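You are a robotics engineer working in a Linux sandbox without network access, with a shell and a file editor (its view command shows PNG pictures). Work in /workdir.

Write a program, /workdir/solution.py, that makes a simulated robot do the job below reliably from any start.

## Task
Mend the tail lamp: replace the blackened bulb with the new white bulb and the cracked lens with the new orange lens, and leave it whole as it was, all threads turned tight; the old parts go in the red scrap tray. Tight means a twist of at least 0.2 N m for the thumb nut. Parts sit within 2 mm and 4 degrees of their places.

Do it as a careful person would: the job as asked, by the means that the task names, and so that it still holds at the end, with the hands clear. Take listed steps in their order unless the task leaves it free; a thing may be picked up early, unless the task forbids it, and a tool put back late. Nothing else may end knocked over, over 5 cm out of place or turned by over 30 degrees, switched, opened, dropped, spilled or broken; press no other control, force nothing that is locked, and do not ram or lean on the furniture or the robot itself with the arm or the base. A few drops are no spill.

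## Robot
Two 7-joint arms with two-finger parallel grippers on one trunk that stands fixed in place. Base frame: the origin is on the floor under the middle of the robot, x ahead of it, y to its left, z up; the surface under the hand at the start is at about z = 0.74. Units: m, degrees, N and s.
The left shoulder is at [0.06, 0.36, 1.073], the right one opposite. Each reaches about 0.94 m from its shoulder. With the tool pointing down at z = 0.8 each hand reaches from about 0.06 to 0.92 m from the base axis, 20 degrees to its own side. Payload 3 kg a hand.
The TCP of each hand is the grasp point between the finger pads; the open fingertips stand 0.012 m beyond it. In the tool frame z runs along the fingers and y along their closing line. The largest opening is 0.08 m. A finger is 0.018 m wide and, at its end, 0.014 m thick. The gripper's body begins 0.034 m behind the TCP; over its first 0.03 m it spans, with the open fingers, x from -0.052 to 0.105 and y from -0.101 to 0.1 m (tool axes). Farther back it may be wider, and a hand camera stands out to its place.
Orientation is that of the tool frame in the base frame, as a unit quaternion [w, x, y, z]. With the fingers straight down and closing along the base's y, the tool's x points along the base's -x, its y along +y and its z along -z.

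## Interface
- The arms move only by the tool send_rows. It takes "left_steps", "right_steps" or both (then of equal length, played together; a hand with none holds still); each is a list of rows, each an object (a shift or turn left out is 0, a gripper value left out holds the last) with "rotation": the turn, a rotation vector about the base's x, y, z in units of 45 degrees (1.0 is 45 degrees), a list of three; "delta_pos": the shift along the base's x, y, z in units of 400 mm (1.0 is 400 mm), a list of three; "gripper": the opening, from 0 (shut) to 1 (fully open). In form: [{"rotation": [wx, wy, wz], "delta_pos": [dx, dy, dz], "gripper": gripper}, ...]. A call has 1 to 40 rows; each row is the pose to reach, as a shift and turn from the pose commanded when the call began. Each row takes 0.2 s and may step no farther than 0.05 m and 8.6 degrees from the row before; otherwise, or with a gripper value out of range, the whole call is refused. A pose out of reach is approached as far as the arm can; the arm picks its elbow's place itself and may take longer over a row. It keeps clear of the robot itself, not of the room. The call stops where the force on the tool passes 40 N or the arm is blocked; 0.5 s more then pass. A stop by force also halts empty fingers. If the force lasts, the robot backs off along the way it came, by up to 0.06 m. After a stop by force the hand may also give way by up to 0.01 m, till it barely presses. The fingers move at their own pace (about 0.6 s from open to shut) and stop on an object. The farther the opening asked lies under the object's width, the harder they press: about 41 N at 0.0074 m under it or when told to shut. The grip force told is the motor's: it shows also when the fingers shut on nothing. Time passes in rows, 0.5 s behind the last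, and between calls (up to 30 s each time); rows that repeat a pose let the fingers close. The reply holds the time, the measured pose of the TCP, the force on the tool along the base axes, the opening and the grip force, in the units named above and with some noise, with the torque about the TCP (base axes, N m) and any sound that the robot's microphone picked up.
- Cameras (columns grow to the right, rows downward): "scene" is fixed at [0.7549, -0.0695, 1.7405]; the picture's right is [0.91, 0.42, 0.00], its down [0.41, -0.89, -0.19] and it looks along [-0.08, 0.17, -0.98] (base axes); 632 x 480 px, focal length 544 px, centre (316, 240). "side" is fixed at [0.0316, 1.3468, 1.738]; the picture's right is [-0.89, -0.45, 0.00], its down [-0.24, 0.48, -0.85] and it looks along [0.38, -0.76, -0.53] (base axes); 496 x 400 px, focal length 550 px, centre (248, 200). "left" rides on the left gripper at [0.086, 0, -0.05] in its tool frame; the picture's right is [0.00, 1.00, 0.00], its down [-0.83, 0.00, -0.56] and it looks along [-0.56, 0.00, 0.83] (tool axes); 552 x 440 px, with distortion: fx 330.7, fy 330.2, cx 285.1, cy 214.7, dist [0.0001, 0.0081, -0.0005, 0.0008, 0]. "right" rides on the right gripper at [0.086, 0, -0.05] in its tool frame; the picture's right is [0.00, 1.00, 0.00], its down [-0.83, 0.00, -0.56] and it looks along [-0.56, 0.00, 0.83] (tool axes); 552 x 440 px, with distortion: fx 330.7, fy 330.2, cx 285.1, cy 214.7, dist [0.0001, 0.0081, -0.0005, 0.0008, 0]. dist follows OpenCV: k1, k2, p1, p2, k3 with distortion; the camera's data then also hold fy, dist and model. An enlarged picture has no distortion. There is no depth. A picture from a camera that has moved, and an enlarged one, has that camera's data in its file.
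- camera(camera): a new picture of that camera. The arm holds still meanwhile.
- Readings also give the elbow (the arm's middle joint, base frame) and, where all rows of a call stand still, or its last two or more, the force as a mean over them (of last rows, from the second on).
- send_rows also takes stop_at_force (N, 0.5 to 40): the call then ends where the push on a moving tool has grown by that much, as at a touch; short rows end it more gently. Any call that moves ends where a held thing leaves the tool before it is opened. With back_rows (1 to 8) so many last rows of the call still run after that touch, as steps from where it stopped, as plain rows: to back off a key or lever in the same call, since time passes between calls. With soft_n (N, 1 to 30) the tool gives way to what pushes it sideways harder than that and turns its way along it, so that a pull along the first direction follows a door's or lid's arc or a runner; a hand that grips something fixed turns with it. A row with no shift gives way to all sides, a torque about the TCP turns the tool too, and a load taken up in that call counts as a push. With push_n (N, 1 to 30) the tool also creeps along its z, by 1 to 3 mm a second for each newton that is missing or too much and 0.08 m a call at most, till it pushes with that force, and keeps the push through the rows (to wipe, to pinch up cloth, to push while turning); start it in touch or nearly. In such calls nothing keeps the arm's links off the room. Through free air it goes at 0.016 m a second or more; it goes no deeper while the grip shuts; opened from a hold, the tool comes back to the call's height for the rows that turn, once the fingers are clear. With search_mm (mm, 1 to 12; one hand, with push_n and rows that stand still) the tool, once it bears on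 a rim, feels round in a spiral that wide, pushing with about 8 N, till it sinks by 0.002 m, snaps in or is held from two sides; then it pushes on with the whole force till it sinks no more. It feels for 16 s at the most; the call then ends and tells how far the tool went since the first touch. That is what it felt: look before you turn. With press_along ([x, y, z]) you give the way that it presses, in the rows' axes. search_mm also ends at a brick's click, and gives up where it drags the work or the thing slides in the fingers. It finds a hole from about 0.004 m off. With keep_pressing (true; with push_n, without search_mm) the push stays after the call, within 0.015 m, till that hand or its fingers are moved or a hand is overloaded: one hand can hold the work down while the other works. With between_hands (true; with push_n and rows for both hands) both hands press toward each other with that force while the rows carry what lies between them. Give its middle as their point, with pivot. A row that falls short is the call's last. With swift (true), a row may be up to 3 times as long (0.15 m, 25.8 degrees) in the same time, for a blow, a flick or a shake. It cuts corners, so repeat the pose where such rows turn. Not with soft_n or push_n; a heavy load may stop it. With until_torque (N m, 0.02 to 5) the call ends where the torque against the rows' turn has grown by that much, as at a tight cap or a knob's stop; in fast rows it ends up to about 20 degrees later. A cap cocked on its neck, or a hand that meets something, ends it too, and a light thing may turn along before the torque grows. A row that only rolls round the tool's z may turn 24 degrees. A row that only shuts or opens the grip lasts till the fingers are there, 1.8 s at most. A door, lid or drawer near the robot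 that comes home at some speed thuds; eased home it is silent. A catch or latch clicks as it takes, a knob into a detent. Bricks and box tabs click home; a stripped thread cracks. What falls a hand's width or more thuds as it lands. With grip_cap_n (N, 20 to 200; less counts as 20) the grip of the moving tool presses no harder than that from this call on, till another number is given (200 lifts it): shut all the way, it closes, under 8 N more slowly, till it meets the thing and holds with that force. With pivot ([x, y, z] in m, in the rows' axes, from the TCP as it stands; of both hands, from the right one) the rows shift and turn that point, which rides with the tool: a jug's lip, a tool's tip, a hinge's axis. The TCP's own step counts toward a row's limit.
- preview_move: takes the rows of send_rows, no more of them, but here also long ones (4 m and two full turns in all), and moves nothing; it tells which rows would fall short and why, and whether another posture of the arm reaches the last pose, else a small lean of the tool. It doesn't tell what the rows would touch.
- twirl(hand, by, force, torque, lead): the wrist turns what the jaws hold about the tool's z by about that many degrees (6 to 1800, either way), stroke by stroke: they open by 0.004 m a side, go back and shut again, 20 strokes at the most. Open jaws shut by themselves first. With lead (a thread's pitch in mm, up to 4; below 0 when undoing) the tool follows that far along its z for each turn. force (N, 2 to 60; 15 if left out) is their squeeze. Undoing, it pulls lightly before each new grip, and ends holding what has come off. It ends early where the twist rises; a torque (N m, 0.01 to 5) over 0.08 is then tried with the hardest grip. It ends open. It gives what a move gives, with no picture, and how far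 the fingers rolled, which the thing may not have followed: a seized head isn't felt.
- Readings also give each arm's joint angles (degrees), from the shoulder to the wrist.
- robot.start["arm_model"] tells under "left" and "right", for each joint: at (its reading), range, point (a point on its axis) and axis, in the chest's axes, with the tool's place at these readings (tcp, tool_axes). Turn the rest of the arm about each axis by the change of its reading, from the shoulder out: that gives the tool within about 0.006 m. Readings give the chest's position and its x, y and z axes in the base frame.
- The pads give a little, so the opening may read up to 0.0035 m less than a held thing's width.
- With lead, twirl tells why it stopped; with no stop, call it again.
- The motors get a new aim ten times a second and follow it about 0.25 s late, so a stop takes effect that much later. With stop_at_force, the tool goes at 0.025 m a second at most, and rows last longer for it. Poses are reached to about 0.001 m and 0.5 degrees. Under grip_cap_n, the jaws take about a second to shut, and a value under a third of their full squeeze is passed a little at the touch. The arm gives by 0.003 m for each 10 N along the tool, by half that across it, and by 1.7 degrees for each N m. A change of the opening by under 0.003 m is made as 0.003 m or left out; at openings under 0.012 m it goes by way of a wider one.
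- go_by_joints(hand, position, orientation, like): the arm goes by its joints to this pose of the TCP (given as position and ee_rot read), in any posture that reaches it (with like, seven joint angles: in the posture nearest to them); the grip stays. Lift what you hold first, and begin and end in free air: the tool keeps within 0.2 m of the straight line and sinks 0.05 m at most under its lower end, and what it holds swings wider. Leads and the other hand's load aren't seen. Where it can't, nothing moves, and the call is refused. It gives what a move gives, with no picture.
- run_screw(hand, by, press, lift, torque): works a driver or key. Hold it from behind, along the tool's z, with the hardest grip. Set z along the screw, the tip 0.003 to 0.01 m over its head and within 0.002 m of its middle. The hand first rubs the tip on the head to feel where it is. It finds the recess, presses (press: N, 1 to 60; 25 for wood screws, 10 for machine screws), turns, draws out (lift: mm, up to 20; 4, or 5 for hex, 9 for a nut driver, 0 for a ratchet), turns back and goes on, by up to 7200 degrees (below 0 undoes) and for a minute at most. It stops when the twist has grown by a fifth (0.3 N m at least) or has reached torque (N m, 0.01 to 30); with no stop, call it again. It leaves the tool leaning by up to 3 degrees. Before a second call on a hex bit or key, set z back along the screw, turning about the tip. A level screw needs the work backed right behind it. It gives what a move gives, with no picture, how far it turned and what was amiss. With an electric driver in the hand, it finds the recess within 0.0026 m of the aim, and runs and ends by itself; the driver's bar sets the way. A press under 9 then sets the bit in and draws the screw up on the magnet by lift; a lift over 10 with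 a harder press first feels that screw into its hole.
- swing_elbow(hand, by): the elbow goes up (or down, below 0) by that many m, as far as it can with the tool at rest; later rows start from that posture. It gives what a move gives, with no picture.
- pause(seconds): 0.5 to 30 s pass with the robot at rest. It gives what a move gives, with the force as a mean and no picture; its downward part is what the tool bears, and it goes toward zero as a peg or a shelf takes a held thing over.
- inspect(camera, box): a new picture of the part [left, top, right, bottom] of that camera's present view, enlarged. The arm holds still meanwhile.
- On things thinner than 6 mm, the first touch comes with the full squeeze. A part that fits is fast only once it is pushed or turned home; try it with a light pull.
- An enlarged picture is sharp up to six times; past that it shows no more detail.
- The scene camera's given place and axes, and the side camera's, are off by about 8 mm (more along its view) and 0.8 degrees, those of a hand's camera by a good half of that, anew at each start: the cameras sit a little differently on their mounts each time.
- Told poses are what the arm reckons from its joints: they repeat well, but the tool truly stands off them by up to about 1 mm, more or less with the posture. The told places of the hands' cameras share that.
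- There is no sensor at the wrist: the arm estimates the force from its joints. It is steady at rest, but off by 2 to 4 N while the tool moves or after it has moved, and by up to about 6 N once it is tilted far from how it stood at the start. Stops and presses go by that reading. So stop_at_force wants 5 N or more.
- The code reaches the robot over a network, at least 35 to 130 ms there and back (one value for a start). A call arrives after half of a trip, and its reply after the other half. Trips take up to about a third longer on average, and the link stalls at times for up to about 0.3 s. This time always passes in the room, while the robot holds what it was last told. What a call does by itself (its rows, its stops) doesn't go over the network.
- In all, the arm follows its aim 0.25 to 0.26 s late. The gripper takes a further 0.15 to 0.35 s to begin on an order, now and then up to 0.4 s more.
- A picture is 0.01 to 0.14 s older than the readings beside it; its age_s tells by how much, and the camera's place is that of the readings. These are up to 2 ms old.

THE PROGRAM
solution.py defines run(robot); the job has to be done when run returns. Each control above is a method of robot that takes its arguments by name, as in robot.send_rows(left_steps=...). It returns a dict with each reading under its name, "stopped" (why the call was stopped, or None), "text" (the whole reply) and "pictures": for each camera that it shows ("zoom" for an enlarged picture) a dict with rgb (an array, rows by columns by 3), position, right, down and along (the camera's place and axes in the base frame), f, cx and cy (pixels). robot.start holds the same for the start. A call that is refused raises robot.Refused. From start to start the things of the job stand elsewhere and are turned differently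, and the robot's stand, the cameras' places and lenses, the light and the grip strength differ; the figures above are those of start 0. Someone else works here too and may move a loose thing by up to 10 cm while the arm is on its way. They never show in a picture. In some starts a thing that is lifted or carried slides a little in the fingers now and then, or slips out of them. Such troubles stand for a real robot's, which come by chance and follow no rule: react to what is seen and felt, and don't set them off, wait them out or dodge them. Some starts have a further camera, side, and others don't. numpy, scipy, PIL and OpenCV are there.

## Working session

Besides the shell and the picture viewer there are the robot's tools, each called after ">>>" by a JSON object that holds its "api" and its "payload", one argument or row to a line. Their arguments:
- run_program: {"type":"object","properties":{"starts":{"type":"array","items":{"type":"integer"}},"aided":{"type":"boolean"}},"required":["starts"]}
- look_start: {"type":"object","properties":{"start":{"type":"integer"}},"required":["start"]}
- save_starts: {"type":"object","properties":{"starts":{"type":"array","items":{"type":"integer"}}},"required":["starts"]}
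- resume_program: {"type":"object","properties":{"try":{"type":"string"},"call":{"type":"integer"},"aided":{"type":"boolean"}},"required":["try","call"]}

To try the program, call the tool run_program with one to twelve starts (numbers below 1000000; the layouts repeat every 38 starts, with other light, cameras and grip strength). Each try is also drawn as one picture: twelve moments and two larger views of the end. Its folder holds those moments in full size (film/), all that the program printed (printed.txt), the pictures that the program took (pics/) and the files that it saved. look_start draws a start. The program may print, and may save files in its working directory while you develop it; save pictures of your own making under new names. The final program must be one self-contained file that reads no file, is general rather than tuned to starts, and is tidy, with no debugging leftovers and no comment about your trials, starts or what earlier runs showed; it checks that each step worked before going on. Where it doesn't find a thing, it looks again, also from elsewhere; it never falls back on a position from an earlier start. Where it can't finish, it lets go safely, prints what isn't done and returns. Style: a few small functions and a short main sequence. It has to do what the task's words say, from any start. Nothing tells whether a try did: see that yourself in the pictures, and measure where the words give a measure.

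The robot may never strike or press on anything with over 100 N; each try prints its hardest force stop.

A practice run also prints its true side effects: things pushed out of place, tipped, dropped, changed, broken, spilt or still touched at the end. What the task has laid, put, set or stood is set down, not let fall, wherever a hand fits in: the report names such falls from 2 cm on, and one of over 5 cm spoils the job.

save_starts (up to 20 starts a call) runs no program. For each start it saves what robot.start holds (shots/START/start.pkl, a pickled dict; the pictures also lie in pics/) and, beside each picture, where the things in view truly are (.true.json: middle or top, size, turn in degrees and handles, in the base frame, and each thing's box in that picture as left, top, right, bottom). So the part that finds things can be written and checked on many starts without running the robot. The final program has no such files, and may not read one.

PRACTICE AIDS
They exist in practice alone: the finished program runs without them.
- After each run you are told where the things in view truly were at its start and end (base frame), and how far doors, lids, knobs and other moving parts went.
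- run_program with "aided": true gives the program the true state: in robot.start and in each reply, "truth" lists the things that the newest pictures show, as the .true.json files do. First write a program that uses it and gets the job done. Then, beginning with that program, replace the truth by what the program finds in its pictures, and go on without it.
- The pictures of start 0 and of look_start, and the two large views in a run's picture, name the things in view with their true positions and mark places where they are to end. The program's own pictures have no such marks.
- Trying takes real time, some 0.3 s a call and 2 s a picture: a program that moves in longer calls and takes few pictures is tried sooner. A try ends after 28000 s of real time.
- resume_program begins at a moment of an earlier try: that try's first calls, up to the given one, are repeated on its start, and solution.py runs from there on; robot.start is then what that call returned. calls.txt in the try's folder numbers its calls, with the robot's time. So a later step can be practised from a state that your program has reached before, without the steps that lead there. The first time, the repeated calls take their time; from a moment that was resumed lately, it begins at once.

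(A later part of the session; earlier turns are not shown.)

```bash
cd /workdir && cat dev/p3.py
```

```text
# ---------------------------------------------------------------- the things

STUD, SOCKET = 0.106, -0.062
FACE, BEZEL_TOP, LENS_SEAT, LENS_TOP, TRAY_FLOOR = 0.028, 0.038, 0.022, 0.062, 0.004
LAMP_FOOT = frame(0.256, 0.072, 0.0)
LENS_DOME = [(0.0219, 0.024), (0.0206, 0.032), (0.017, 0.037), (0.010, 0.040)]
LENS_SOLIDS = [(lathe([(0.026, 0.0), (0.026, 0.005)]), 0), (lathe([(0.022, 0.005)] + LENS_DOME), 0)]
GLOBE = lathe([(0.013 * np.cos(a), 0.013 * np.sin(a)) for a in np.linspace(-1.4, 1.4, 15)])
BULB_SOLIDS = [(np.vstack([GLOBE, ring(0.007, -0.015)]), 0), (lathe([(0.007, -0.031), (0.007, -0.015)]), 0)]
ON_ITS_SIDE = Rotation.from_euler("y", -80, degrees=True)


def lens_shapes(colour):
    return [Shape([(colour, disc(0.015, 0.022)), ("cool", ring(0.04, 0.02)), ("table", ring(0.04, 0.008))], LENS_SOLIDS)]


def bulb_shapes(colour):
    """Standing, and lying with its base toward its yaw; the origin is the middle of the globe."""
    globe = [(colour, disc(0.009, 0.0)), ("table", ring(0.02, 0.0))]
    base = [("warm", ON_ITS_SIDE.apply(grid([0.0], [-0.004, 0.0, 0.004], [-0.028, -0.024, -0.02])))]
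    lying = [(ON_ITS_SIDE.apply(points), 0) for points, _ in BULB_SOLIDS]
    return [Shape(globe, BULB_SOLIDS, least=0.3, rest=0.031), Shape(globe, lying, base, 360, least=0.25, rest=0.013)]


NUT = Shape([("brass", disc(0.0095, 0.011)), ("table", ring(0.021, 0.008))],
            [(lathe([(0.0126, 0.0055), (0.0126, 0.0145), (0.012, 0.0153)]), 0)], least=0.55)
BEZEL = Shape([("thing", ring(0.026, 0.01)), ("table", disc(0.012, 0.01))],
              [(slab(0.24, 0.057, 0.012, 0.0102), 0)] + [(ring(0.023, 0.0102, x), 1) for x in (SOCKET, 0, -SOCKET)],
              [("thing", grid([-0.114, -0.094, -0.031, 0.031, 0.094, 0.114], [-0.018, 0.018], [0.01])),
               ("table", np.vstack([disc(0.012, 0.01, SOCKET), disc(0.012, 0.01, -SOCKET)]))], 180, least=0.25)
TRAY = Shape([("red", ring(0.048, 0.015))],
             [(np.vstack([slab(0.16, 0.12, 0.008, 0.03), slab(0.156, 0.116, 0.008, 0.002)]), 0)],
             [("red", frame(0.145, 0.105, 0.026)), ("not red", frame(0.185, 0.145, 0.02))], 180, least=0.3)
LAMP = Shape([("red", disc(0.014, 0.052)), ("not red", ring(0.04, 0.04))], [],
             [("pale", disc(0.014, 0.052, -SOCKET)), ("thing", frame(0.23, 0.05, FACE)),
              ("table", frame(0.3, 0.12, 0.015))], 360, least=0.25)


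@dataclass(eq=False)
class Part:
    """A loose thing: its shapes, how wide and how high it is gripped, its seat in the lamp, and where it is."""
    name: str
    shapes: list
    width: float = 0.0
    grip: float = 0.0
    seat: tuple = (0.0, 0.0, 0.0)
    place: str = "table"
    pose: np.ndarray = None
    shape: Shape = field(init=False)

    def __post_init__(self):
        self.shape = self.shapes[0]

    @property
    def lying(self):
        return self.shape is not self.shapes[0]

    def outline(self):
        return placed(self.shape.points, self.pose)


def measure(views, part, near=None, radius=0.13):
    """Looks for the part on the table, and notes its pose if it is there."""
    best, pose, shape = 0.5, None, None
    for candidate in part.shapes:
        rough = find(views, candidate, near, radius)
        if rough is not None:
            fine, _, matched = fit(views, candidate.solids, rough, [0.004, 0.004, 0, 6.0 * bool(candidate.period), 0, 0])
            if matched > best:
                best, pose, shape = matched, fine, candidate
    if pose is None:
        return False
    if shape.period == 180 and part.pose is not None and abs(wrap(pose[3] - part.pose[3])) > 90:
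        pose[3] -= 180
    part.pose, part.shape, part.place = pose, shape, "table"
    return True


# ---------------------------------------------------------------- moving

class Hand:
    """One arm: its readings, its camera, what it holds, and its moves."""

    def __init__(self, robot, name, readings):
        self.robot, self.name, self.readings = robot, name, readings
        self.side = 1 if name == "left" else -1
        self.shoulder = np.array([0.06, 0.36 * self.side, 1.073])
        self.rest = np.array([0.4, 0.42 * self.side, 1.04])
        self.other, self.gain, self.mount = None, None, np.zeros(6)
        self.load, self.hang, self.load_turn, self.load_stance = None, None, None, None

    @property
    def pos(self):
        return np.array(self.readings[f"{self.name}_position"])

    @property
    def rot(self):
        return Rotation.from_quat(np.roll(self.readings[f"{self.name}_ee_rot"], -1))

    @property
    def opening(self):
        return self.readings[f"{self.name}_gripper_width"]

    @property
    def push(self):
        return self.readings[f"{self.name}_force"][2]

    @property
    def askew(self):
        return abs(self.readings[f"{self.name}_joint angles"][2])

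    @property
    def stance(self):
        yaw, pitch, _ = (self.rot * attitude(0).inv()).as_euler("ZYX", degrees=True)
        return self.unwound(self.pos, yaw), -pitch

    def bearing(self, points):
        return heading((points[..., :2] - self.shoulder[:2]).T)

    def twist(self, points, yaw):
        """How far this yaw lies from the middle of the wrist's range."""
        return wrap(yaw - self.bearing(points) + 45 * self.side)

    def unwound(self, point, yaw):
        return self.bearing(point) - 45 * self.side + self.twist(point, yaw)

    def along(self, pose):
        """The easier of the two yaws along a long thing."""
        return pose[3] + 180 * (abs(self.twist(pose, pose[3])) > 110)

    def strain(self, points, yaw, lean=0.0):
        """Zero well within the arm's reach and the wrist's turn, one at their ends, and fast growing beyond."""
        along = attitude(yaw, lean).apply(UP)
        flange = points - 0.207 * along - self.shoulder
        deep = flange @ along
        stretch = np.hypot(deep, np.sqrt((flange ** 2).sum(-1) - deep ** 2) - 0.088)
        return np.maximum(0, np.maximum((stretch - 0.66) / 0.052, (abs(self.twist(points, yaw)) - 125) / 28)) ** 4

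    def within_reach(self, point, radius=0.75):
        centre = at(self.shoulder, point[2])
        return centre + (point - centre) * min(1.0, radius / apart(point, centre))

    def load_solids(self, grown=1.12):
        if self.load is None:
            return []
        return [self.load_turn.apply(points) * grown + self.hang for points, _ in self.load.shape.solids]

    def over_spot(self, rot):
        """Where the TCP stands, from the spot on which the load touches down."""
        if self.load is None:
            return np.zeros(3)
        return -at(rot.apply(self.hang), rot.apply(np.vstack([self.hang, *self.load_solids(1.0)]))[:, 2].min())

    def picture(self):
        return self.robot.camera(camera=self.name)["pictures"][self.name]

    def send(self, rows, **options):
        """Plays rows of (shift, turn, opening); a stop that wasn't asked for, or a lost load, is trouble."""
        steps = [{"delta_pos": (np.array(shift) / 0.4).tolist(), "rotation": (np.array(spin) / 45).tolist(),
                  **({} if opening is None else {"gripper": float(np.clip(opening / 0.08, 0, 1))})}
                 for shift, spin, opening in rows]
        try:
            reply = self.robot.send_rows(**{f"{self.name}_steps": steps}, **options)
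        except self.robot.Refused as refusal:
            raise Trouble(f"a move was refused: {refusal}")
        self.readings.update(reply)
        if self.load and ("left the tool" in (reply["stopped"] or "") or self.opening < self.load.width - 0.008):
            lost, self.load = self.load, None
            lost.place, lost.pose = "lost", pose_at(at(self.pos, TABLE), lost.pose[3])
            raise Trouble(f"the {lost.name} slipped out of the fingers")
        if reply["stopped"] and not {"stop_at_force", "until_torque", "push_n"} & set(options):
            raise Trouble(f"the {self.name} hand was stopped: {reply['stopped']}")
        return reply

    def way(self, point, yaw, lean, step):
        return subdivided(np.array([[*self.pos, *self.stance], [*point, self.unwound(point, yaw), lean]]), step)

    def follow(self, way, opening=None, **options):
        """Goes along a way; tells whether it was stopped by a touch."""
        point, rot = self.pos, self.rot
        for first in range(1, len(way), 22):
            poses = [(row[:3], attitude(*row[3:])) for row in way[first:first + 22]]
            rows = [(p - point, (r * rot.inv()).as_rotvec(degrees=True), opening) for p, r in poses]
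            if self.send(rows, **options)["stopped"]:
                return True
            point, rot = poses[-1]
        return False

    def go(self, point, yaw, lean=0.0, step=0.04, **options):
        return self.follow(self.way(point, yaw, lean, step), **options)

    def settle(self, point, yaw, lean=0.0):
        for _ in range(3):
            if np.linalg.norm(point - self.pos) > 0.0004 or abs(wrap(yaw - self.stance[0])) > 0.4:
                self.go(point, yaw, lean)

    def shift(self, by, step=0.03, hold=0, **options):
        count = int(np.linalg.norm(by) / step) + 1
        return self.send([(by * min(k / count, 1), np.zeros(3), None) for k in range(1, count + hold + 1)], **options)

    def touch_down(self, depth):
        """Goes down slowly; tells whether it met something."""
        return bool(self.shift(-depth * UP, 0.002, stop_at_force=5)["stopped"])

    def grip(self, opening, **options):
        return self.send([(np.zeros(3), np.zeros(3), opening)], **options)

    def clasp(self, name, width, squeeze, spare=0.003):
        self.grip(0.0, grip_cap_n=squeeze)
        if not -0.003 < self.opening - width < spare:
            raise Trouble(f"the fingers didn't close on the {name}")

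    def carry(self, part, stance):
        self.load, self.load_stance, part.place = part, stance, "hand"
        self.hang = self.rot.inv().apply(part.pose[:3] - self.pos) * [1, 0, 1]
        self.load_turn = self.rot.inv() * turn(part.pose[3])

    def let_go(self, by=0.016):
        self.load = None
        self.grip(min(0.08, self.opening + by))

    def back_off(self, by=0.045):
        self.shift(by * (0.6 * UP - 0.4 * self.rot.apply(UP)))

    def retire(self):
        """Goes to its place of rest, and there brings an elbow that has strayed upright again."""
        if apart(self.pos, self.rest) > 0.05:
            homeward = self.pos + 0.06 * (self.rest - self.pos) / apart(self.rest, self.pos)
            self.go(at(homeward, max(self.pos[2], 0.95)), *self.stance)
            self.go(self.rest, 0.0, opening=0.08)
        if self.askew > 15:
            with suppress(self.robot.Refused):
                self.readings.update(self.robot.go_by_joints(hand=self.name, position=self.rest.tolist(),
                                                             orientation=[0, 0, 1, 0], like=[0, -35, 0, 156, 0, 58, 0]))


def hand_points(opening):
    """Points on the fingers, the gripper's body, its camera and the wrist, in the tool frame."""
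    across = np.linspace(-0.101, 0.101, 15)
    return np.vstack([grid([-0.009, 0.009], np.outer([1, -1], [opening / 2, opening / 2 + 0.014]).ravel(), [0.012]),
                      grid([-0.034, -0.017, 0, 0.017, 0.034], across, [-0.034]), grid([-0.052, 0.052], across, [-0.064]),
                      grid([0.068, 0.086, 0.105], [-0.02, 0, 0.02], [-0.034]), ring(0.06, -0.12), ring(0.075, -0.2)])


# ---------------------------------------------------------------- the table

class Room:
    """Which cells of the table have been seen bare."""
    CELL, CORNER, SIZE = 0.005, np.array([0.15, -0.65]), (210, 300)

    def __init__(self):
        xs, ys = (corner + self.CELL * np.arange(size) for corner, size in zip(self.CORNER, self.SIZE))
        self.cells = grid(xs, ys, [TABLE]).reshape(*self.SIZE, 3)
        self.bare = np.zeros(self.SIZE, bool)

    def index(self, points):
        cells = np.rint((points[..., :2] - self.CORNER) / self.CELL).astype(int)
        return tuple(np.moveaxis(np.clip(cells, 0, np.array(self.SIZE) - 1), -1, 0))

    def note(self, views, afresh=False):
        bare = self.bare & (not afresh)
        for view in views:
            seen = view.colours["table"][view.index(view.pixels(self.cells))]
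            bare |= ndimage.binary_closing(ndimage.binary_opening(seen))
        patches, count = ndimage.label(bare)
        if count:
            self.bare = patches == np.bincount(patches[bare]).argmax()

    def leaflet(self, known):
        """Heights of the leaflet: a wide covered area behind the table's near edge, which slopes back."""
        if not self.bare.any():
            return np.zeros(self.SIZE)
        edge = np.percentile(self.cells[self.bare][:, 0], 1)
        covered_area = ~self.bare & ~known & (self.cells[..., 0] > edge + 0.2)
        wide = ndimage.distance_transform_edt(covered_area) * self.CELL > 0.085
        area = covered_area & (ndimage.distance_transform_edt(~wide) * self.CELL < 0.125)
        return np.minimum(2.1 * self.CELL * np.cumsum(area, 0), 0.27) * area

    def under(self, points, margin=0.0):
        """The cells under the convex outline of these points."""
        mask = np.zeros(self.SIZE, np.uint8)
        cv2.fillConvexPoly(mask, cv2.convexHull(np.int32(np.c_[self.index(points)[::-1]])), 1)
        return ndimage.distance_transform_edt(mask == 0) * self.CELL <= margin

    def depths(self, heights, points):
        """How deep each point lies in what stands on the table; below zero over it."""
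        return heights[self.index(points)] + TABLE - points[..., 2]

    def overlap(self, heights, points):
        return np.maximum(self.depths(heights, points) - 0.001, 0).sum(-1)
```

```bash
cd /workdir && cat dev/p4.py
```

```text
# ---------------------------------------------------------------- the bench

SURVEY = {"left": [(0.58, 0.45, -20), (0.68, 0.33, -10), (0.56, 0.12, -22)],
          "right": [(0.62, -0.08, -10), (0.58, -0.35, -20)]}
LOW = 0.045
TIP_FROM, TIP_TO = 25.0, -55.0


class Bench:
    """What is known of the things on the table, and how the hands find, take and lay them."""

    def __init__(self, robot):
        readings = dict(robot.start)
        self.hands = self.left, self.right = Hand(robot, "left", readings), Hand(robot, "right", readings)
        self.left.other, self.right.other = self.right, self.left
        self.room, self.reserved = Room(), False
        self.lamp = self.lamp_home = None
        self.tray = Part("scrap tray", [TRAY])
        self.nuts = [Part("thumb nut", [NUT], 0.0242, 0.0145, (x, 0, BEZEL_TOP), "lamp") for x in (-STUD, STUD)]
        self.bezel = Part("bezel", [BEZEL], 0.0565, 0.0138, (0, 0, FACE), "lamp")
        self.old_lens = Part("cracked lens", lens_shapes("tan"), 0.0438, 0.025, (SOCKET, 0, LENS_SEAT), "lamp")
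        self.new_lens = Part("new lens", lens_shapes("orange"), 0.0438, 0.025, (SOCKET, 0, LENS_SEAT))
        self.old_bulb = Part("blackened bulb", bulb_shapes("dark"), 0.024, 0.006, (SOCKET, 0, 0.037), "lamp")
        self.new_bulb = Part("new bulb", bulb_shapes("pale"), 0.024, 0.006, (SOCKET, 0, 0.037))
        self.parts = [*self.nuts, self.bezel, self.old_lens, self.new_lens, self.old_bulb, self.new_bulb]

    def on_lamp(self, x, y=0.0, z=0.0):
        return placed(np.array([x, y, z]), self.lamp)

    def seat_of(self, part):
        return pose_at(self.on_lamp(*part.seat), self.lamp[3])

    def lamp_solids(self):
        """The lamp as it should look now, its round parts first."""
        closed = self.bezel.place == "lamp"
        dome = [(0.023, BEZEL_TOP) if closed else (0.022, FACE)] + [(r, z + LENS_SEAT) for r, z in LENS_DOME]
        lenses = [0, -SOCKET] + [SOCKET] * ("lamp" in (self.old_lens.place, self.new_lens.place))
        solids = [(lathe(dome, x), 3) for x in lenses]
        for nut in self.nuts:
            stud = lathe([(0.0028, BEZEL_TOP if closed else FACE), (0.0028, 0.052)], nut.seat[0])
            solids.append((NUT.solids[0][0] + nut.seat if nut.place == "lamp" else stud, 3))
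        if closed:
            solids.append((BEZEL.solids[0][0] + FACE * UP, 1))
        else:
            solids += [(ring(0.0268, FACE, x), 1) for x in (SOCKET, 0, -SOCKET)]
            if len(lenses) == 2 and "lamp" in (self.old_bulb.place, self.new_bulb.place):
                solids.append((GLOBE + self.new_bulb.seat, 3))
        return solids + [(slab(0.248, 0.064, 0.01, FACE), 0)]

    def heights(self, *ignored):
        """The height of everything on the table but the ignored things, grown by a margin."""
        room = self.room
        things = [(part, part.outline(), part.shape.points[:, 2].max() + part.shape.rest)
                  for part in [self.tray, *self.parts] if part.pose is not None and part.place in ("table", "tray")]
        things += [] if self.lamp is None else [("lamp", placed(LAMP_FOOT, self.lamp), LENS_TOP)]
        known = np.any([room.under(points, 0.012) for _, points, _ in things], 0) if things else np.False_
        heights = np.maximum(LOW * ~(room.bare | known), room.leaflet(known))
        for thing, points, height in things:
            if thing not in ignored:
                heights[room.under(points)] = max(height, 0.02)
                if thing is self.tray:
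                    heights[room.under(placed(frame(0.14, 0.1, 0), thing.pose))] = 0.0
        return ndimage.maximum_filter(heights, 3)

    # ------------------------------------------------------------ getting about

    def travel(self, hand, point, yaw, lean=0.0, opening=None):
        """Goes to a pose or just above it, rising only as far as what lies on the way demands."""
        hand.other.retire()
        if hand.askew > 70 and hand.load is None:
            hand.retire()
        points = np.vstack([hand_points(max(hand.opening, opening or 0)), *hand.load_solids(1.0)])
        heights = np.maximum(ndimage.maximum_filter(self.heights(), 5), LOW - 0.008)
        way = hand.way(point, yaw, lean, 0.03)
        lifts = [self.room.depths(heights, attitude(*row[3:]).apply(points) + row[:3]).max() + 0.008 for row in way]
        high = way + np.outer(ndimage.maximum_filter1d(np.maximum(lifts, 0), 3), [0, 0, 1, 0, 0])
        hand.follow(subdivided(np.vstack([way[0], high]), 0.045), opening)

    def plan(self, hand, spots, stances, opening, heights, costs=0.0):
        """Of these spots and stances (best first), the pair that is in reach and leaves the hand most room."""
        points = np.vstack([hand_points(opening), *(solid[::3] for solid in hand.load_solids(1.0))])
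        roomy, best, choice = ndimage.maximum_filter(heights, 9), np.inf, None
        for rank, (yaw, lean) in enumerate(stances):
            rot = attitude(yaw, lean)
            tcps = spots + hand.over_spot(rot)
            body = tcps[:, None] + rot.apply(points)
            total = (costs + 0.01 * rank + 0.3 * hand.strain(tcps, yaw, lean) + 20 * self.room.overlap(heights, body)
                     + 0.15 * np.tanh(4 * self.room.overlap(roomy, body)))
            if total.min() < best:
                best, choice = total.min(), (tcps[total.argmin()], yaw, lean)
        if best > 4:
            raise Trouble(f"the {hand.name} hand finds no room or doesn't reach")
        return choice

    # ------------------------------------------------------------ looking

    def look(self, hand):
        view = View(hand, hand.picture())
        self.room.note([view])
        return view

    def look_round(self):
        views = []
        for hand in self.hands:
            for x, y, lean in SURVEY[hand.name]:
                self.travel(hand, np.array([x, y, 1.12]), 0.0, lean, 0.08)
                views.append(self.look(hand))
        return views

    def look_down(self, hand, point, yaw, height=0.92):
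        self.travel(hand, hand.within_reach(at(point[:3] - 0.055 * unit(yaw), height)), yaw, opening=0.08)
        return self.look(hand)

    def find_lamp(self, views, near=None):
        pose = find(views, LAMP, near, 0.16)
        if pose is None:
            raise Trouble("the lamp isn't to be seen")
        self.lamp = fit(views, self.lamp_solids(), pose, [0.008, 0.008, 0, 4, 0, 0])[0]

    def track(self, view):
        """Refines the lamp's pose; tells whether it was where it had been."""
        pose, _, matched = fit([view], self.lamp_solids(), self.lamp, [0.003, 0.003, 0, 1.5, 0, 0])
        if matched > 0.55:
            self.lamp = pose
        return matched > 0.55

    def see_lamp(self, hand):
        for wide in (False, True, True):
            view = self.look_down(hand, self.lamp, hand.along(self.lamp))
            if self.track(view):
                return view
            try:
                self.find_lamp(*((self.look_round(), None) if wide else ([view], self.lamp)))
            except Trouble:
                continue
        raise Trouble("the lamp doesn't look as it should")

    def calibrate(self, hand, others):
        """Finds how the hand's camera truly sits, from four sides of the lamp."""
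        point = hand.within_reach(at(self.lamp, 0.92), 0.74)
        point[0] = min(point[0], 0.74)
        views = []
        for angle in (80, 0, -82, -164):
            self.travel(hand, point, hand.bearing(point) + angle * hand.side, opening=0.08)
            views.append(View(hand, hand.picture()))
        solids, mount_slack = self.lamp_solids(), [0.004] * 3 + [0.5] * 3
        pose, hand.mount, _ = fit(views, solids[:5], self.lamp, [0.008, 0.008, 0, 3, 0, 0], mount_slack,
                                  (24, 20, 16, 12, 8, 5, 3))
        pose, hand.mount, matched = fit(views + [view for view in others if view.hand is hand], solids, pose,
                                        [0.005, 0.005, 0, 3, 0, 0], mount_slack)
        if matched < 0.65:
            hand.mount = np.zeros(6)
            raise Trouble(f"the {hand.name} camera's pictures don't agree")
        self.lamp = pose
        return views

    def look_near(self, hand, part):
        """Looks for a part round the place where it was last; returns the picture that shows it, or None."""
        for angle in (0, -80 * hand.side):
            view = self.look_down(hand, part.pose, hand.bearing(part.pose) + angle, 0.95)
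            if measure([view], part, part.pose, 0.02) or measure([view], part, part.pose, 0.2):
                return view
        return None

    def locate(self, hand, part):
        """Finds a part on the table: near its last place, or else from all over."""
        if part.pose is not None and (view := self.look_near(hand, part)):
            return view
        for far_view in self.look_round():
            if measure([far_view], part) and (view := self.look_near(hand, part)):
                return view
        raise Trouble(f"the {part.name} isn't to be seen")

    def observe(self, hand, part):
        """A close look at a part; tells whether it lies where it was thought to."""
        view, before = self.look(hand), part.pose
        if part.place == "lamp":
            if not self.track(view):
                self.see_lamp(hand)
            part.pose = self.seat_of(part)
        elif not (measure([view], part, before, 0.015) or measure([view], part, before)):
            self.locate(hand, part)
            return False
        return apart(before, part.pose) < 0.006 and (not part.shape.period or abs(wrap(before[3] - part.pose[3])) < 8)

    # ------------------------------------------------------------ taking and laying

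    def grips(self, hand, part):
        """The stances in which a part may be gripped, best first."""
        work, out = hand.along(self.lamp), hand.bearing(part.pose)
        if part.place == "lamp":
            return [(work, 0.0)]
        if part is self.bezel:
            return [(part.pose[3], 0.0), (part.pose[3] + 180, 0.0)]
        leaning = [(out + 180 + hand.side * angle, -lean) for lean in (15, 26, 36, 45) for angle in (0, 20, 40, -20)]
        if part.lying:
            across = [(part.pose[3] + angle, 0.0) for angle in (0, 180, 25, -25, 155, -155)]
            return [(part.pose[3], TIP_FROM)] * 15 + across + leaning
        return [(work + angle, 0.0) for angle in (0, 20, -20, 40, -40, 60, -60, 90, -90, 120, 150, 180)] + leaning

    def reach_for(self, hand, part, stances=None, above=0.0):
        """Brings the open fingers round a part, following it if it has been moved; returns the stance."""
        if part.place == "lamp":
            part.pose = self.seat_of(part)
        elif part.place == "lost" or part.pose is None:
            self.locate(hand, part)
        opening = min(0.078, part.width + 0.018)
        for _ in range(4):
            heights = self.heights(part, "lamp" if part.place == "lamp" else None)
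            point, yaw, lean = self.plan(hand, part.pose[None, :3] + (part.grip + above) * UP,
                                         stances or self.grips(hand, part), opening, heights)
            if part.lying and abs(np.sin(np.radians(yaw - part.pose[3]))) > 0.2:
                opening = 0.075
            self.travel(hand, point + 0.05 * UP, yaw, lean, opening)
            if self.observe(hand, part) and apart(hand.pos, point) < 0.01:
                point = part.pose[:3] + (part.grip + above) * UP
                self.lower(hand, point, yaw, lean, part.name)
                return yaw, lean
        raise Trouble(f"the {part.name} doesn't stay in one place")

    @staticmethod
    def lower(hand, point, yaw, lean, name):
        hand.settle(at(point, hand.pos[2]), yaw, lean)
        if hand.go(point + 0.002 * UP, yaw, lean, step=0.01, stop_at_force=8) or apart(hand.pos, point) > 0.004:
            raise Trouble(f"the hand met something on its way to the {name}")
        hand.go(point, yaw, lean)

    def pick(self, hand, part):
        stance = self.reach_for(hand, part)
        seated = part.place == "lamp"
        hand.clasp(part.name, part.width, 200 if part is self.bezel else 28, 0.022 if part.lying else 0.003)
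        if seated and hand.shift(0.02 * UP, 0.004, stop_at_force=8)["stopped"]:
            raise Trouble(f"the {part.name} doesn't come off")
        part.pose[2] += 0.02 * seated
        hand.carry(part, stance)
        hand.shift(0.025 * UP)

    def set_down(self, hand, spots, stances, heights, costs=0.0):
        part = hand.load
        point, yaw, lean = self.plan(hand, spots, stances, min(0.08, hand.opening + 0.016), heights, costs)
        self.travel(hand, point + 0.02 * UP, yaw, lean)
        if not hand.go(point + 0.008 * UP, yaw, lean, step=0.01, stop_at_force=6):
            hand.touch_down(0.02)
        if hand.pos[2] > point[2] + 0.014:
            self.room.bare &= ~self.room.under(point[None], 0.04)
            raise Trouble(f"something is in the way of the {part.name}")
        part.pose = pose_at(at(hand.pos + hand.rot.apply(hand.hang), spots[0, 2] + part.shape.rest),
                            part.pose[3] + yaw - hand.load_stance[0])
        part.place = "table"
        hand.let_go()
        hand.back_off()

    def park(self, hand):
        """Lays the load on a free spot near by; a bulb that is held for it is stood up."""
        part, (held_yaw, lean) = hand.load, hand.load_stance
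        spots = self.room.cells[::3, ::3][self.room.bare[::3, ::3]]
        reach = np.linalg.norm((spots - hand.shoulder)[:, :2], axis=1)
        spots, reach = spots[(reach > 0.36) & (reach < 0.73)], reach[(reach > 0.36) & (reach < 0.73)]
        yaws = hand.along(self.lamp) + np.array([0, 25, -25, 50, -50, 80])
        if part.lying and lean == TIP_FROM:
            yaws, lean = -15 - 30 * np.arange(4), TIP_TO
        elif part.lying:
            yaws = held_yaw - part.pose[3] + np.array([-45, -15, -75, 15, -105, 45, -135])
        elif lean:
            yaws = held_yaw + np.array([0, 20, -20, 40])
        costs = 0.5 * np.linalg.norm((spots - hand.pos)[:, :2], axis=1) + np.maximum(reach - 0.64, 0)
        self.set_down(hand, spots, [(yaw, lean) for yaw in yaws], np.maximum(self.heights(), LOW * self.reserved), costs)
        if lean == TIP_TO:
            part.shape, part.pose[2] = part.shapes[0], TABLE + part.shapes[0].rest

    def fetch(self, part):
        """Takes a part upright in the left hand; what lies far off or on its side is first set down well."""
        for _ in range(4):
            self.pick(self.left, part)
            if not part.lying and self.left.load_stance[1] == 0:
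                return
            self.park(self.left)
        raise Trouble(f"the {part.name} can't be taken upright")

    def offer(self, part, entry):
        """Lowers a part to its seat till it touches; returns how far over the seat it stands."""
        hand = self.left
        self.see_lamp(hand)
        self.fetch(part)
        yaw = hand.along(self.lamp)
        hang = attitude(yaw).apply(hand.hang)
        self.travel(hand, self.on_lamp(*part.seat) + 0.07 * (part is self.bezel) * unit(yaw - 90) - hang + 0.03 * UP, yaw)
        if not self.track(self.look(hand)):
            raise Trouble("the lamp has been moved")
        point = self.on_lamp(*part.seat) - hang
        self.travel(hand, point + 0.03 * UP, yaw)
        hand.settle(at(point, hand.pos[2]), yaw)
        if not hand.go(point + (entry + 0.005) * UP, yaw, step=0.01, stop_at_force=6):
            hand.settle(point + (entry + 0.005) * UP, yaw)
            hand.touch_down(entry + 0.009)
        if hand.pos[2] - point[2] > entry - 0.0035:
            hand.send([(np.zeros(3), np.zeros(3), None)] * 3, push_n=8, search_mm=4)
        return hand.pos[2] - point[2]

    def release(self, part):
        part.place, part.shape = "lamp", part.shapes[0]
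        self.left.let_go()
        self.left.back_off()

    def recover(self):
        """Frees both hands: a load is laid down, anything else is let go."""
        for hand in reversed(self.hands):
            if hand.load is None:
                hand.let_go()
            if hand.pos[2] < 0.87:
                hand.back_off()
        for hand in self.hands:
            if hand.load:
                self.park(hand)
```

```bash
cd /workdir && cat dev/p5.py dev/dbg.py; cat mk.sh res.sh tmp/lg.sh
```

```text
# ---------------------------------------------------------------- the steps

STROKE, STROKE_LEAD, THREAD = 80.0, 0.00022, 0.006
LAMP_GRIP = 0.0315


def survey(bench):
    views = bench.look_round()
    bench.find_lamp([view for view in views if view.hand is bench.left])
    for hand in reversed(bench.hands):
        views += bench.calibrate(hand, views)
    bench.room.note(views, afresh=True)
    bench.lamp_home = bench.lamp.copy()
    for hand, part in ((bench.right, bench.tray), (bench.left, bench.new_lens), (bench.left, bench.new_bulb)):
        if not any(measure([view for view in views if view.hand is seer], part) for seer in (hand, hand.other)):
            bench.locate(hand, part)


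def work_pose(bench):
    """The nearest pose of the lamp, by a free way, at which both hands can work on it."""
    room, lamp = bench.room, bench.lamp
    heights = bench.heights("lamp", bench.new_lens, bench.new_bulb)
    heights[room.under(placed(LAMP_FOOT, lamp), 0.008)] = 0.0
    roomy, leaflet = ndimage.maximum_filter(heights, 7), ndimage.distance_transform_edt(heights < 0.06) * room.CELL
    shifts = grid(0.015 * np.arange(-18, 9), 0.015 * np.arange(-16, 17), [0.0])
    best, goal = 3.0, None
    for yaw in [lamp[3], *range(-114, -65, 8)]:
        turned, centres = wrap(yaw - lamp[3]), lamp[:3] + shifts
        moved = np.linalg.norm(shifts, axis=1) + 0.001 * abs(turned)
        costs = moved + 0.03 * (moved > 0) + 2 * (abs(wrap(yaw + 90)) > 27)
        for stage in np.linspace(0.125, 1, 8):
            foot = lamp[:3] + stage * shifts[:, None] + turn(lamp[3] + stage * turned).apply(LAMP_FOOT)
            costs += 20 * room.overlap(heights, foot)
        costs += 0.3 * room.overlap(roomy, foot) * (moved > 0)
        for x in (-STUD, STUD):
            nuts = centres + x * unit(yaw) + 0.05 * UP
            costs += bench.left.strain(nuts, yaw) + 10 * np.maximum(0.135 - leaflet[room.index(nuts)], 0)
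        costs += 0.5 * bench.right.strain(centres + SOCKET * unit(yaw) + 0.05 * UP, yaw + 180)
        if costs.min() < best:
            best, goal = costs.min(), pose_at(centres[costs.argmin()], yaw)
    if goal is None:
        raise Trouble("there is no room to work on the lamp")
    return goal


def slide_lamp(bench, goal):
    """Takes the lamp by its sides and slides it over the table."""
    hand, offsets = bench.left, np.array([0.0, -0.03, 0.03, -0.06, 0.06, -0.085])
    if apart(bench.lamp, goal) < 0.01 and abs(wrap(bench.lamp[3] - goal[3])) < 4:
        return
    bench.see_lamp(hand)
    yaw, grips = hand.along(bench.lamp), grid(offsets, [0.0], [LAMP_GRIP])
    end_yaw, heights = yaw + wrap(goal[3] - bench.lamp[3]), bench.heights("lamp")
    at_end = placed(grips, goal)[:, None] + attitude(end_yaw).apply(hand_points(0.08))
    costs = abs(offsets) + 0.3 * hand.strain(placed(grips, goal), end_yaw) + 10 * bench.room.overlap(heights, at_end)
    point, _, _ = bench.plan(hand, placed(grips, bench.lamp), [(yaw, 0.0)], 0.08, heights, costs)
    grip = turn(-bench.lamp[3]).apply(point - bench.lamp[:3])
    bench.travel(hand, point + 0.06 * UP, yaw, opening=0.08)
    if not bench.track(bench.look(hand)):
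        raise Trouble("the lamp has been moved")
    bench.lower(hand, placed(grip, bench.lamp), hand.along(bench.lamp), 0.0, "lamp")
    hand.clasp("lamp", 0.064, 200, 0.005)
    hand.go(placed(grip, goal), end_yaw, step=0.005, stop_at_force=18)
    bench.lamp = pose_at(hand.pos - turn(goal[3] + hand.stance[0] - end_yaw).apply(grip), goal[3] + hand.stance[0] - end_yaw)
    bench.lamp[2] = TABLE
    hand.let_go()
    hand.back_off(0.06)
    bench.see_lamp(hand)
    if apart(bench.lamp, goal) > 0.012 or abs(wrap(bench.lamp[3] - goal[3])) > 6:
        raise Trouble("the lamp didn't slide all the way")


def draw_lamp_near(bench):
    goal = work_pose(bench)
    sweep = [placed(LAMP_FOOT, pose) for pose in (bench.lamp, goal)]
    bench.reserved = bench.room.under(np.vstack(sweep), 0.025)
    for part in (bench.new_lens, bench.new_bulb):
        if part.place != "table" or bench.reserved[bench.room.index(part.outline())].any():
            bench.pick(bench.left, part)
            bench.park(bench.left)
    slide_lamp(bench, goal)
    bench.reserved = False


def strokes(hand, count, way, shut=0.021):
    """Turns a nut by short strokes, which keep the fingers off the lens beside it; way 1 undoes it."""
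    rows = []
    for done in range(count):
        before, after = (way * STROKE_LEAD * k * UP for k in (done, done + 1))
        turns = [way * angle * UP for angle in np.linspace(0, STROKE, 5)]
        rows += [(before, turns[0], shut)] + [(after, spin, shut) for spin in turns[1:]]
        rows += [(after, spin, 0.032) for spin in reversed(turns)]
    hand.send(rows, grip_cap_n=200)


def unscrew(bench, nut):
    hand = bench.left
    if nut.place != "lamp":
        return
    bench.see_lamp(hand)
    yaw, _ = bench.reach_for(hand, nut)
    hand.grip(0.032)
    hand.settle(nut.pose[:3] + nut.grip * UP, yaw - STROKE / 2)
    strokes(hand, 4, 1, shut=0.017)
    for _ in range(7):
        strokes(hand, 4, 1)
    for _ in range(6):
        point = nut.pose[:3] + (nut.grip + THREAD) * UP
        hand.settle(point, yaw)
        hand.clasp(nut.name, nut.width, 28)
        before = hand.push
        hand.shift(0.004 * UP, 0.002, hold=2)
        if hand.pos[2] > point[2] + 0.003 and hand.push > before - 4:
            nut.pose[2] += THREAD + hand.pos[2] - point[2]
            hand.carry(nut, (yaw, 0.0))
            hand.shift(0.02 * UP, 0.01)
            return bench.park(hand)
        hand.go(point, yaw)
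        hand.grip(0.032)
        hand.settle(point, yaw - STROKE / 2)
        strokes(hand, 4, 1)
    raise Trouble("the thumb nut doesn't come off")


def take_off_bezel(bench):
    if bench.bezel.place == "lamp":
        bench.see_lamp(bench.left)
        bench.pick(bench.left, bench.bezel)
        bench.park(bench.left)


def in_tray(bench, view, part):
    spot = find([view], Shape(part.shape.round_marks[:1], [], least=0.6, rest=0.02 * (part is bench.old_bulb)),
                bench.tray.pose, 0.09, TABLE + TRAY_FLOOR)
    return spot is not None and (abs(turn(-bench.tray.pose[3]).apply(spot[:3] - bench.tray.pose[:3]))[:2] < [0.08, 0.06]).all()


def scrap(bench, part):
    tray = bench.tray
    hand = bench.right if apart(tray.pose, bench.right.shoulder) < apart(tray.pose, bench.left.shoulder) + 0.05 else bench.left
    if part.place != "tray":
        bench.locate(hand, tray)
        if part.place == "lamp":
            bench.see_lamp(hand)
        bench.pick(hand if part.place == "lamp" or apart(part.pose, hand.shoulder) < 0.8 else bench.left, part)
        if bench.left.load and hand is not bench.left:
            bench.park(bench.left)
            bench.pick(hand, part)
        offsets = grid(np.linspace(-0.045, 0.045, 13), np.linspace(-0.024, 0.024, 7), [TRAY_FLOOR])
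        out, lean = hand.bearing(tray.pose), hand.load_stance[1]
        stances = [(tray.pose[3] + angle, lean) for angle in (0, 180, 90, -90)] + [(out, 10), (out, 18)]
        bench.set_down(hand, placed(offsets, tray.pose), stances, bench.heights(), abs(abs(offsets[:, 0]) - 0.035))
        part.place = "tray"
    if not in_tray(bench, bench.locate(hand, tray), part):
        part.place = "lost"
        raise Trouble(f"the {part.name} isn't in the tray")


def loosen_bulb(bench):
    """The left hand pulls the old bulb out of its catch while the right hand holds the lamp down."""
    left, right, bulb = bench.left, bench.right, bench.old_bulb
    if left.askew > 30:
        left.retire()
    view = bench.see_lamp(left)
    if share([view], "dark", placed(disc(0.009, 0.0) + bulb.seat, bench.lamp)) < 0.4:
        raise Trouble("the bulb under the cracked lens isn't the blackened one")
    yaw, lean = bench.reach_for(left, bulb, [(bench.lamp[3], 22.0)], above=0.002)
    left.clasp(bulb.name, bulb.width, 35)
    start = left.pos
    right.go(bench.on_lamp(0.14, 0, 0.17), yaw + 180, 22, opening=0.0, grip_cap_n=30)
    right.go(bench.on_lamp(0.003, 0, LENS_TOP + 0.026), yaw + 180, 22, step=0.02, stop_at_force=10)
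    if not right.touch_down(0.02) or abs(right.pos[2] - TABLE - LENS_TOP - 0.0145) > 0.004:
        raise Trouble("the right hand doesn't rest on the lamp")
    right.shift(-0.007 * UP, 0.002, hold=1)
    before = left.push
    for _ in range(8):
        heard = left.shift(0.002 * UP, hold=1).get("heard")
        free = bool(heard) or (left.pos[2] > start[2] + 0.005 and left.push > before - 4)
        if free:
            break
    left.go(start + 0.003 * free * UP, yaw, lean)
    left.let_go()
    right.shift(0.012 * UP)
    right.go(bench.on_lamp(0.14, 0, 0.17), yaw + 180, 22)
    left.back_off()
    if not free:
        raise Trouble("the blackened bulb doesn't come out")


def fit_bulb(bench):
    hand, bulb = bench.left, bench.new_bulb
    if bench.offer(bulb, 0.016) > 0.005:
        raise Trouble("the new bulb doesn't find its socket")
    start, before = hand.pos, hand.push
    for _ in range(8):
        if hand.shift(-0.0015 * UP, hold=1).get("heard") or hand.push > before + 27:
            break
    hand.shift((hand.push - before) * 0.0003 * UP)
    bench.release(bulb)


def fit_part(bench, part, entry):
    if bench.offer(part, entry) > 0.0025:
        raise Trouble(f"the {part.name} doesn't go into its seat")
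    bench.release(part)


def tighten(hand, point, yaw):
    """One slow stroke with the hardest grip; returns the angle at which the twist rose, or None."""
    hand.settle(point, yaw + STROKE / 2)
    hand.clasp("thumb nut", 0.0242, 200)
    rows = [(np.zeros(3), -angle * UP, None) for angle in np.linspace(5, STROKE, 16)]
    stopped = hand.send(rows, until_torque=0.36)["stopped"]
    turned = wrap(yaw + STROKE / 2 - hand.stance[0])
    hand.grip(0.032)
    return turned if stopped else None


def screw_on(bench, nut):
    hand = bench.left
    if nut.place != "lamp":
        if bench.offer(nut, 0.014) > THREAD + 0.003:
            raise Trouble("the thumb nut doesn't find its stud")
        nut.place, hand.load = "lamp", None
        yaw = hand.along(bench.lamp)
        hand.grip(0.032)
    else:
        bench.see_lamp(hand)
        yaw, _ = bench.reach_for(hand, nut, above=THREAD)
    point = at(hand.pos, TABLE + BEZEL_TOP + nut.grip)
    hand.settle(point + THREAD * UP, yaw + STROKE / 2)
    for _ in range(6):
        strokes(hand, 4, -1)
    for _ in range(16):
        turned = tighten(hand, point, yaw)
        if turned is not None and turned < 30:
            hand.settle(point, yaw)
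            return hand.back_off()
    raise Trouble("the thumb nut doesn't get tight")


def put_lamp_back(bench):
    slide_lamp(bench, bench.lamp_home)


def attempt(bench, step, *arguments):
    """Does a step, starting it afresh after trouble; tells whether it got done."""
    for _ in range(5):
        try:
            step(bench, *arguments)
            return True
        except Trouble as trouble:
            print(f"{step.__name__}: {trouble}")
        for _ in range(3):
            try:
                bench.recover()
                break
            except Trouble as trouble:
                print(f"recovering: {trouble}")
    return False


def run(robot):
    bench = Bench(robot)
    steps = [(survey,), (draw_lamp_near,), *((unscrew, nut) for nut in bench.nuts), (take_off_bezel,),
             (scrap, bench.old_lens), (loosen_bulb,), (scrap, bench.old_bulb),
             (fit_bulb,), (fit_part, bench.new_lens, 0.006), (fit_part, bench.bezel, 0.024),
             *((screw_on, nut) for nut in bench.nuts), (put_lamp_back,)]
    while steps and attempt(bench, *steps[0]):
        steps.pop(0)
    for hand in bench.hands:
        attempt(bench, lambda _: hand.retire())
    print("Not done: " + ", ".join(step[0].__name__ for step in steps) if steps else "The tail lamp is mended.")


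# ================================================================ development logging
import sys as _sys, time as _time, pickle as _pickle
np.set_printoptions(precision=4, suppress=True, linewidth=220)
_S = {'truth': {}, 'pic': 0, 'bench': None, 'n': 0}
def _t(): return '%6.1f' % _S['bench'].left.readings['time']
def _truth(reply):
    for t in reply.get('truth') or []:
        if 'centre' in t:
            k = t['name']
            if 'nut' in k:
                _S['truth'].setdefault('nuts', []); _S['truth']['nuts'] = [x for x in reply['truth'] if 'nut' in x['name'] and 'centre' in x]
            else: _S['truth'][k] = t
_send = Hand.send
def send(self, rows, **o):
    who = _sys._getframe(1); names = []
    while who and len(names) < 4: names.append(who.f_code.co_name); who = who.f_back
    names = [n for n in names if n not in ('follow', 'send')][:3]
    try:
        r = _send(self, rows, **o); return r
    finally:
        r = self.readings
        st = (r.get('stopped') or '')
        if st or o or names[0] not in ('go', 'travel') or 'short' in r['text']:
            print(_t(), '#%d' % _S['n'], self.name[0], '<'.join(names), self.pos, np.round(self.stance, 1), 'F', r[self.name + '_force'], 'Tz', r[self.name + '_ft_torque'][2], 'w', self.opening, 'j3 %d' % r[self.name + '_joint angles'][2],
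              st[:70], [l for l in r['text'].split('\n') if l.startswith(('heard', 'the left tool went')) or 'short' in l] or '')
Hand.send = send
_picture = Hand.picture
def picture(self):
    r = self.robot.camera(camera=self.name); _truth(r)
    _S.setdefault('log', []).append(dict(n=_S['n'], hand=self.name, pos=self.pos, quat=self.rot.as_quat(), w=self.opening, mount=self.mount.copy(), gain=self.gain, truth=r.get('truth'),
        lamp=_S['bench'].lamp, places=[(p.place, p.pose, p.lying) for p in _S['bench'].parts], load=None if self.load is None else (_S['bench'].parts.index(self.load), self.hang, self.load_turn.as_quat())))
    _pickle.dump(_S['log'], open('log.pkl', 'wb'))
    return r['pictures'][self.name]
Hand.picture = picture
_fit = fit
def fit(views, solids, pose, slack, *a, **k):
    out = _fit(views, solids, pose, slack, *a, **k)
    who = _sys._getframe(1).f_code.co_name
    part = _sys._getframe(1).f_locals.get('part'); name = part.name if part else 'lamp'
    tn = {'lamp': 'tail lamp body', 'new lens': 'orange lens', 'new bulb': 'white bulb', 'bezel': 'chrome bezel', 'scrap tray': 'red scrap tray'}.get(name, name)
    t = _S['truth'].get(tn)
    if 'nut' in tn and _S['truth'].get('nuts'): t = min(_S['truth']['nuts'], key=lambda t: apart(t['centre'], out[0]))
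    print(_t(), '#%d' % _S['n'], '   fit', who, name, out[0][:3], np.round(out[0][3:], 1), 'm %.2f' % out[2], 'moved', np.round((out[0] - pose)[:3] * 1000, 1),
          ('ERR', np.round((out[0][:2] - t['centre'][:2]) * 1000, 1).tolist(), t['centre'][2], t['yaw'], t['tilt']) if t else '', out[1] if a else '')
    return out
_init = Bench.__init__
class _Counted:
    def __init__(s, robot): s._r = robot; s.start = dict(robot.start); s.Refused = robot.Refused
    def __getattr__(s, k):
        f = getattr(s._r, k)
        def g(**o):
            _S['calls'] += 1; r = f(**o); _S['n'] = _S['calls']
            if k == 'go_by_joints': print(_t(), '#%d' % _S['n'], 'by joints', o['hand'], _S['bench'].left.readings[o['hand'] + '_joint angles'], '->', r[o['hand'] + '_joint angles'], r['stopped'])
            return r
        return g
_S['calls'] = 0
def init(self, robot):
    robot = _Counted(robot)
    if 'resume' in _S:
        _S['calls'] = _S['resume_call']; robot.start = robot.pause(seconds=0.5)
    _init(self, robot); _S['bench'] = self
    if 'resume' in _S:
        s = _pickle.loads(_S['resume']); _S['skip'] = s['step']
        self.room.bare = np.unpackbits(s['room'])[:self.room.bare.size].reshape(self.room.SIZE).astype(bool); self.lamp, self.lamp_home = s['lamp'], s['home']
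        for p, (place, pose, lying) in zip(self.parts + [self.tray], s['parts']): p.place, p.pose, p.shape = place, pose, p.shapes[int(lying)]
        for h, (gain, mount) in zip(self.hands, s['hands']): h.gain, h.mount = gain, mount
Bench.__init__ = init
_attempt = attempt
def attempt(bench, step, *a):
    print('=====', _t(), '#%d' % _S['n'], step.__name__, [getattr(x, 'name', x) for x in a])
    n = _S['n'] = _S['calls']
    robots = [h.robot for h in bench.hands]
    state = dict(room=np.packbits(bench.room.bare), lamp=bench.lamp, home=bench.lamp_home, parts=[(p.place, p.pose, p.lying) for p in bench.parts + [bench.tray]],
                 hands=[(h.gain, h.mount) for h in bench.hands], step=_S.get('step', 0))
    _pickle.dump(state, open('state_%02d_%d.pkl' % (state['step'], n), 'wb'))
    _S['step'] = state['step'] + 1
    if _S['step'] > _S.get('last', 99) + 1 and step.__name__ != '<lambda>': return False
    if _S['step'] <= _S.get('skip', 0): return True
    return _attempt(bench, step, *a)
_plan = Bench.plan
def plan(self, hand, spots, stances, opening, heights, costs=0.0):
    im = np.uint8(np.clip(heights * 2500, 0, 255))[::-1, ::-1]
    try:
        r = _plan(self, hand, spots, stances, opening, heights, costs); print(_t(), '   plan', _sys._getframe(1).f_code.co_name, r[0], round(r[1], 1), r[2]); return r
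    except Trouble:
        cv2.imwrite('heights%d.png' % _S['n'], im); raise
Bench.plan = plan
_wp = work_pose
def work_pose(bench):
    cv2.imwrite('heights.png', np.uint8(np.clip(bench.heights() * 2500, 0, 255))[::-1, ::-1])
    g = _wp(bench); print('   work pose', bench.lamp, '->', g); return g
#!/bin/sh
cd /workdir; cat dev/p1.py dev/p2.py dev/p3.py dev/p4.py dev/p5.py $* > solution.py && python3 -c "import ast;ast.parse(open('solution.py').read())" && wc -l solution.py
#!/bin/sh
# res.sh RUN STEP [LAST]
cd /workdir; f=$(ls runs/$1/state_$(printf %02d $2)_*.pkl | tail -1); n=$(basename $f .pkl | cut -d_ -f3)
python3 -c "
print('_S[\"resume\"] =',repr(open('$f','rb').read())); print('_S[\"resume_call\"] =',$n); print('_S[\"last\"] =',${3:-99})" > tmp/res.py
./mk.sh dev/dbg.py tmp/res.py; echo "resume $1 at call $n"
#!/bin/sh
# lg.sh RUN FROM TO : compact log between two patterns
sed -n "/$2/,/$3/p" /workdir/runs/$1/printed.txt | sed 's/  */ /g; s/stopped in row/STOP/; s/the force on the tool changed by as muc.*/touch/' | cut -c1-${4:-190}
```

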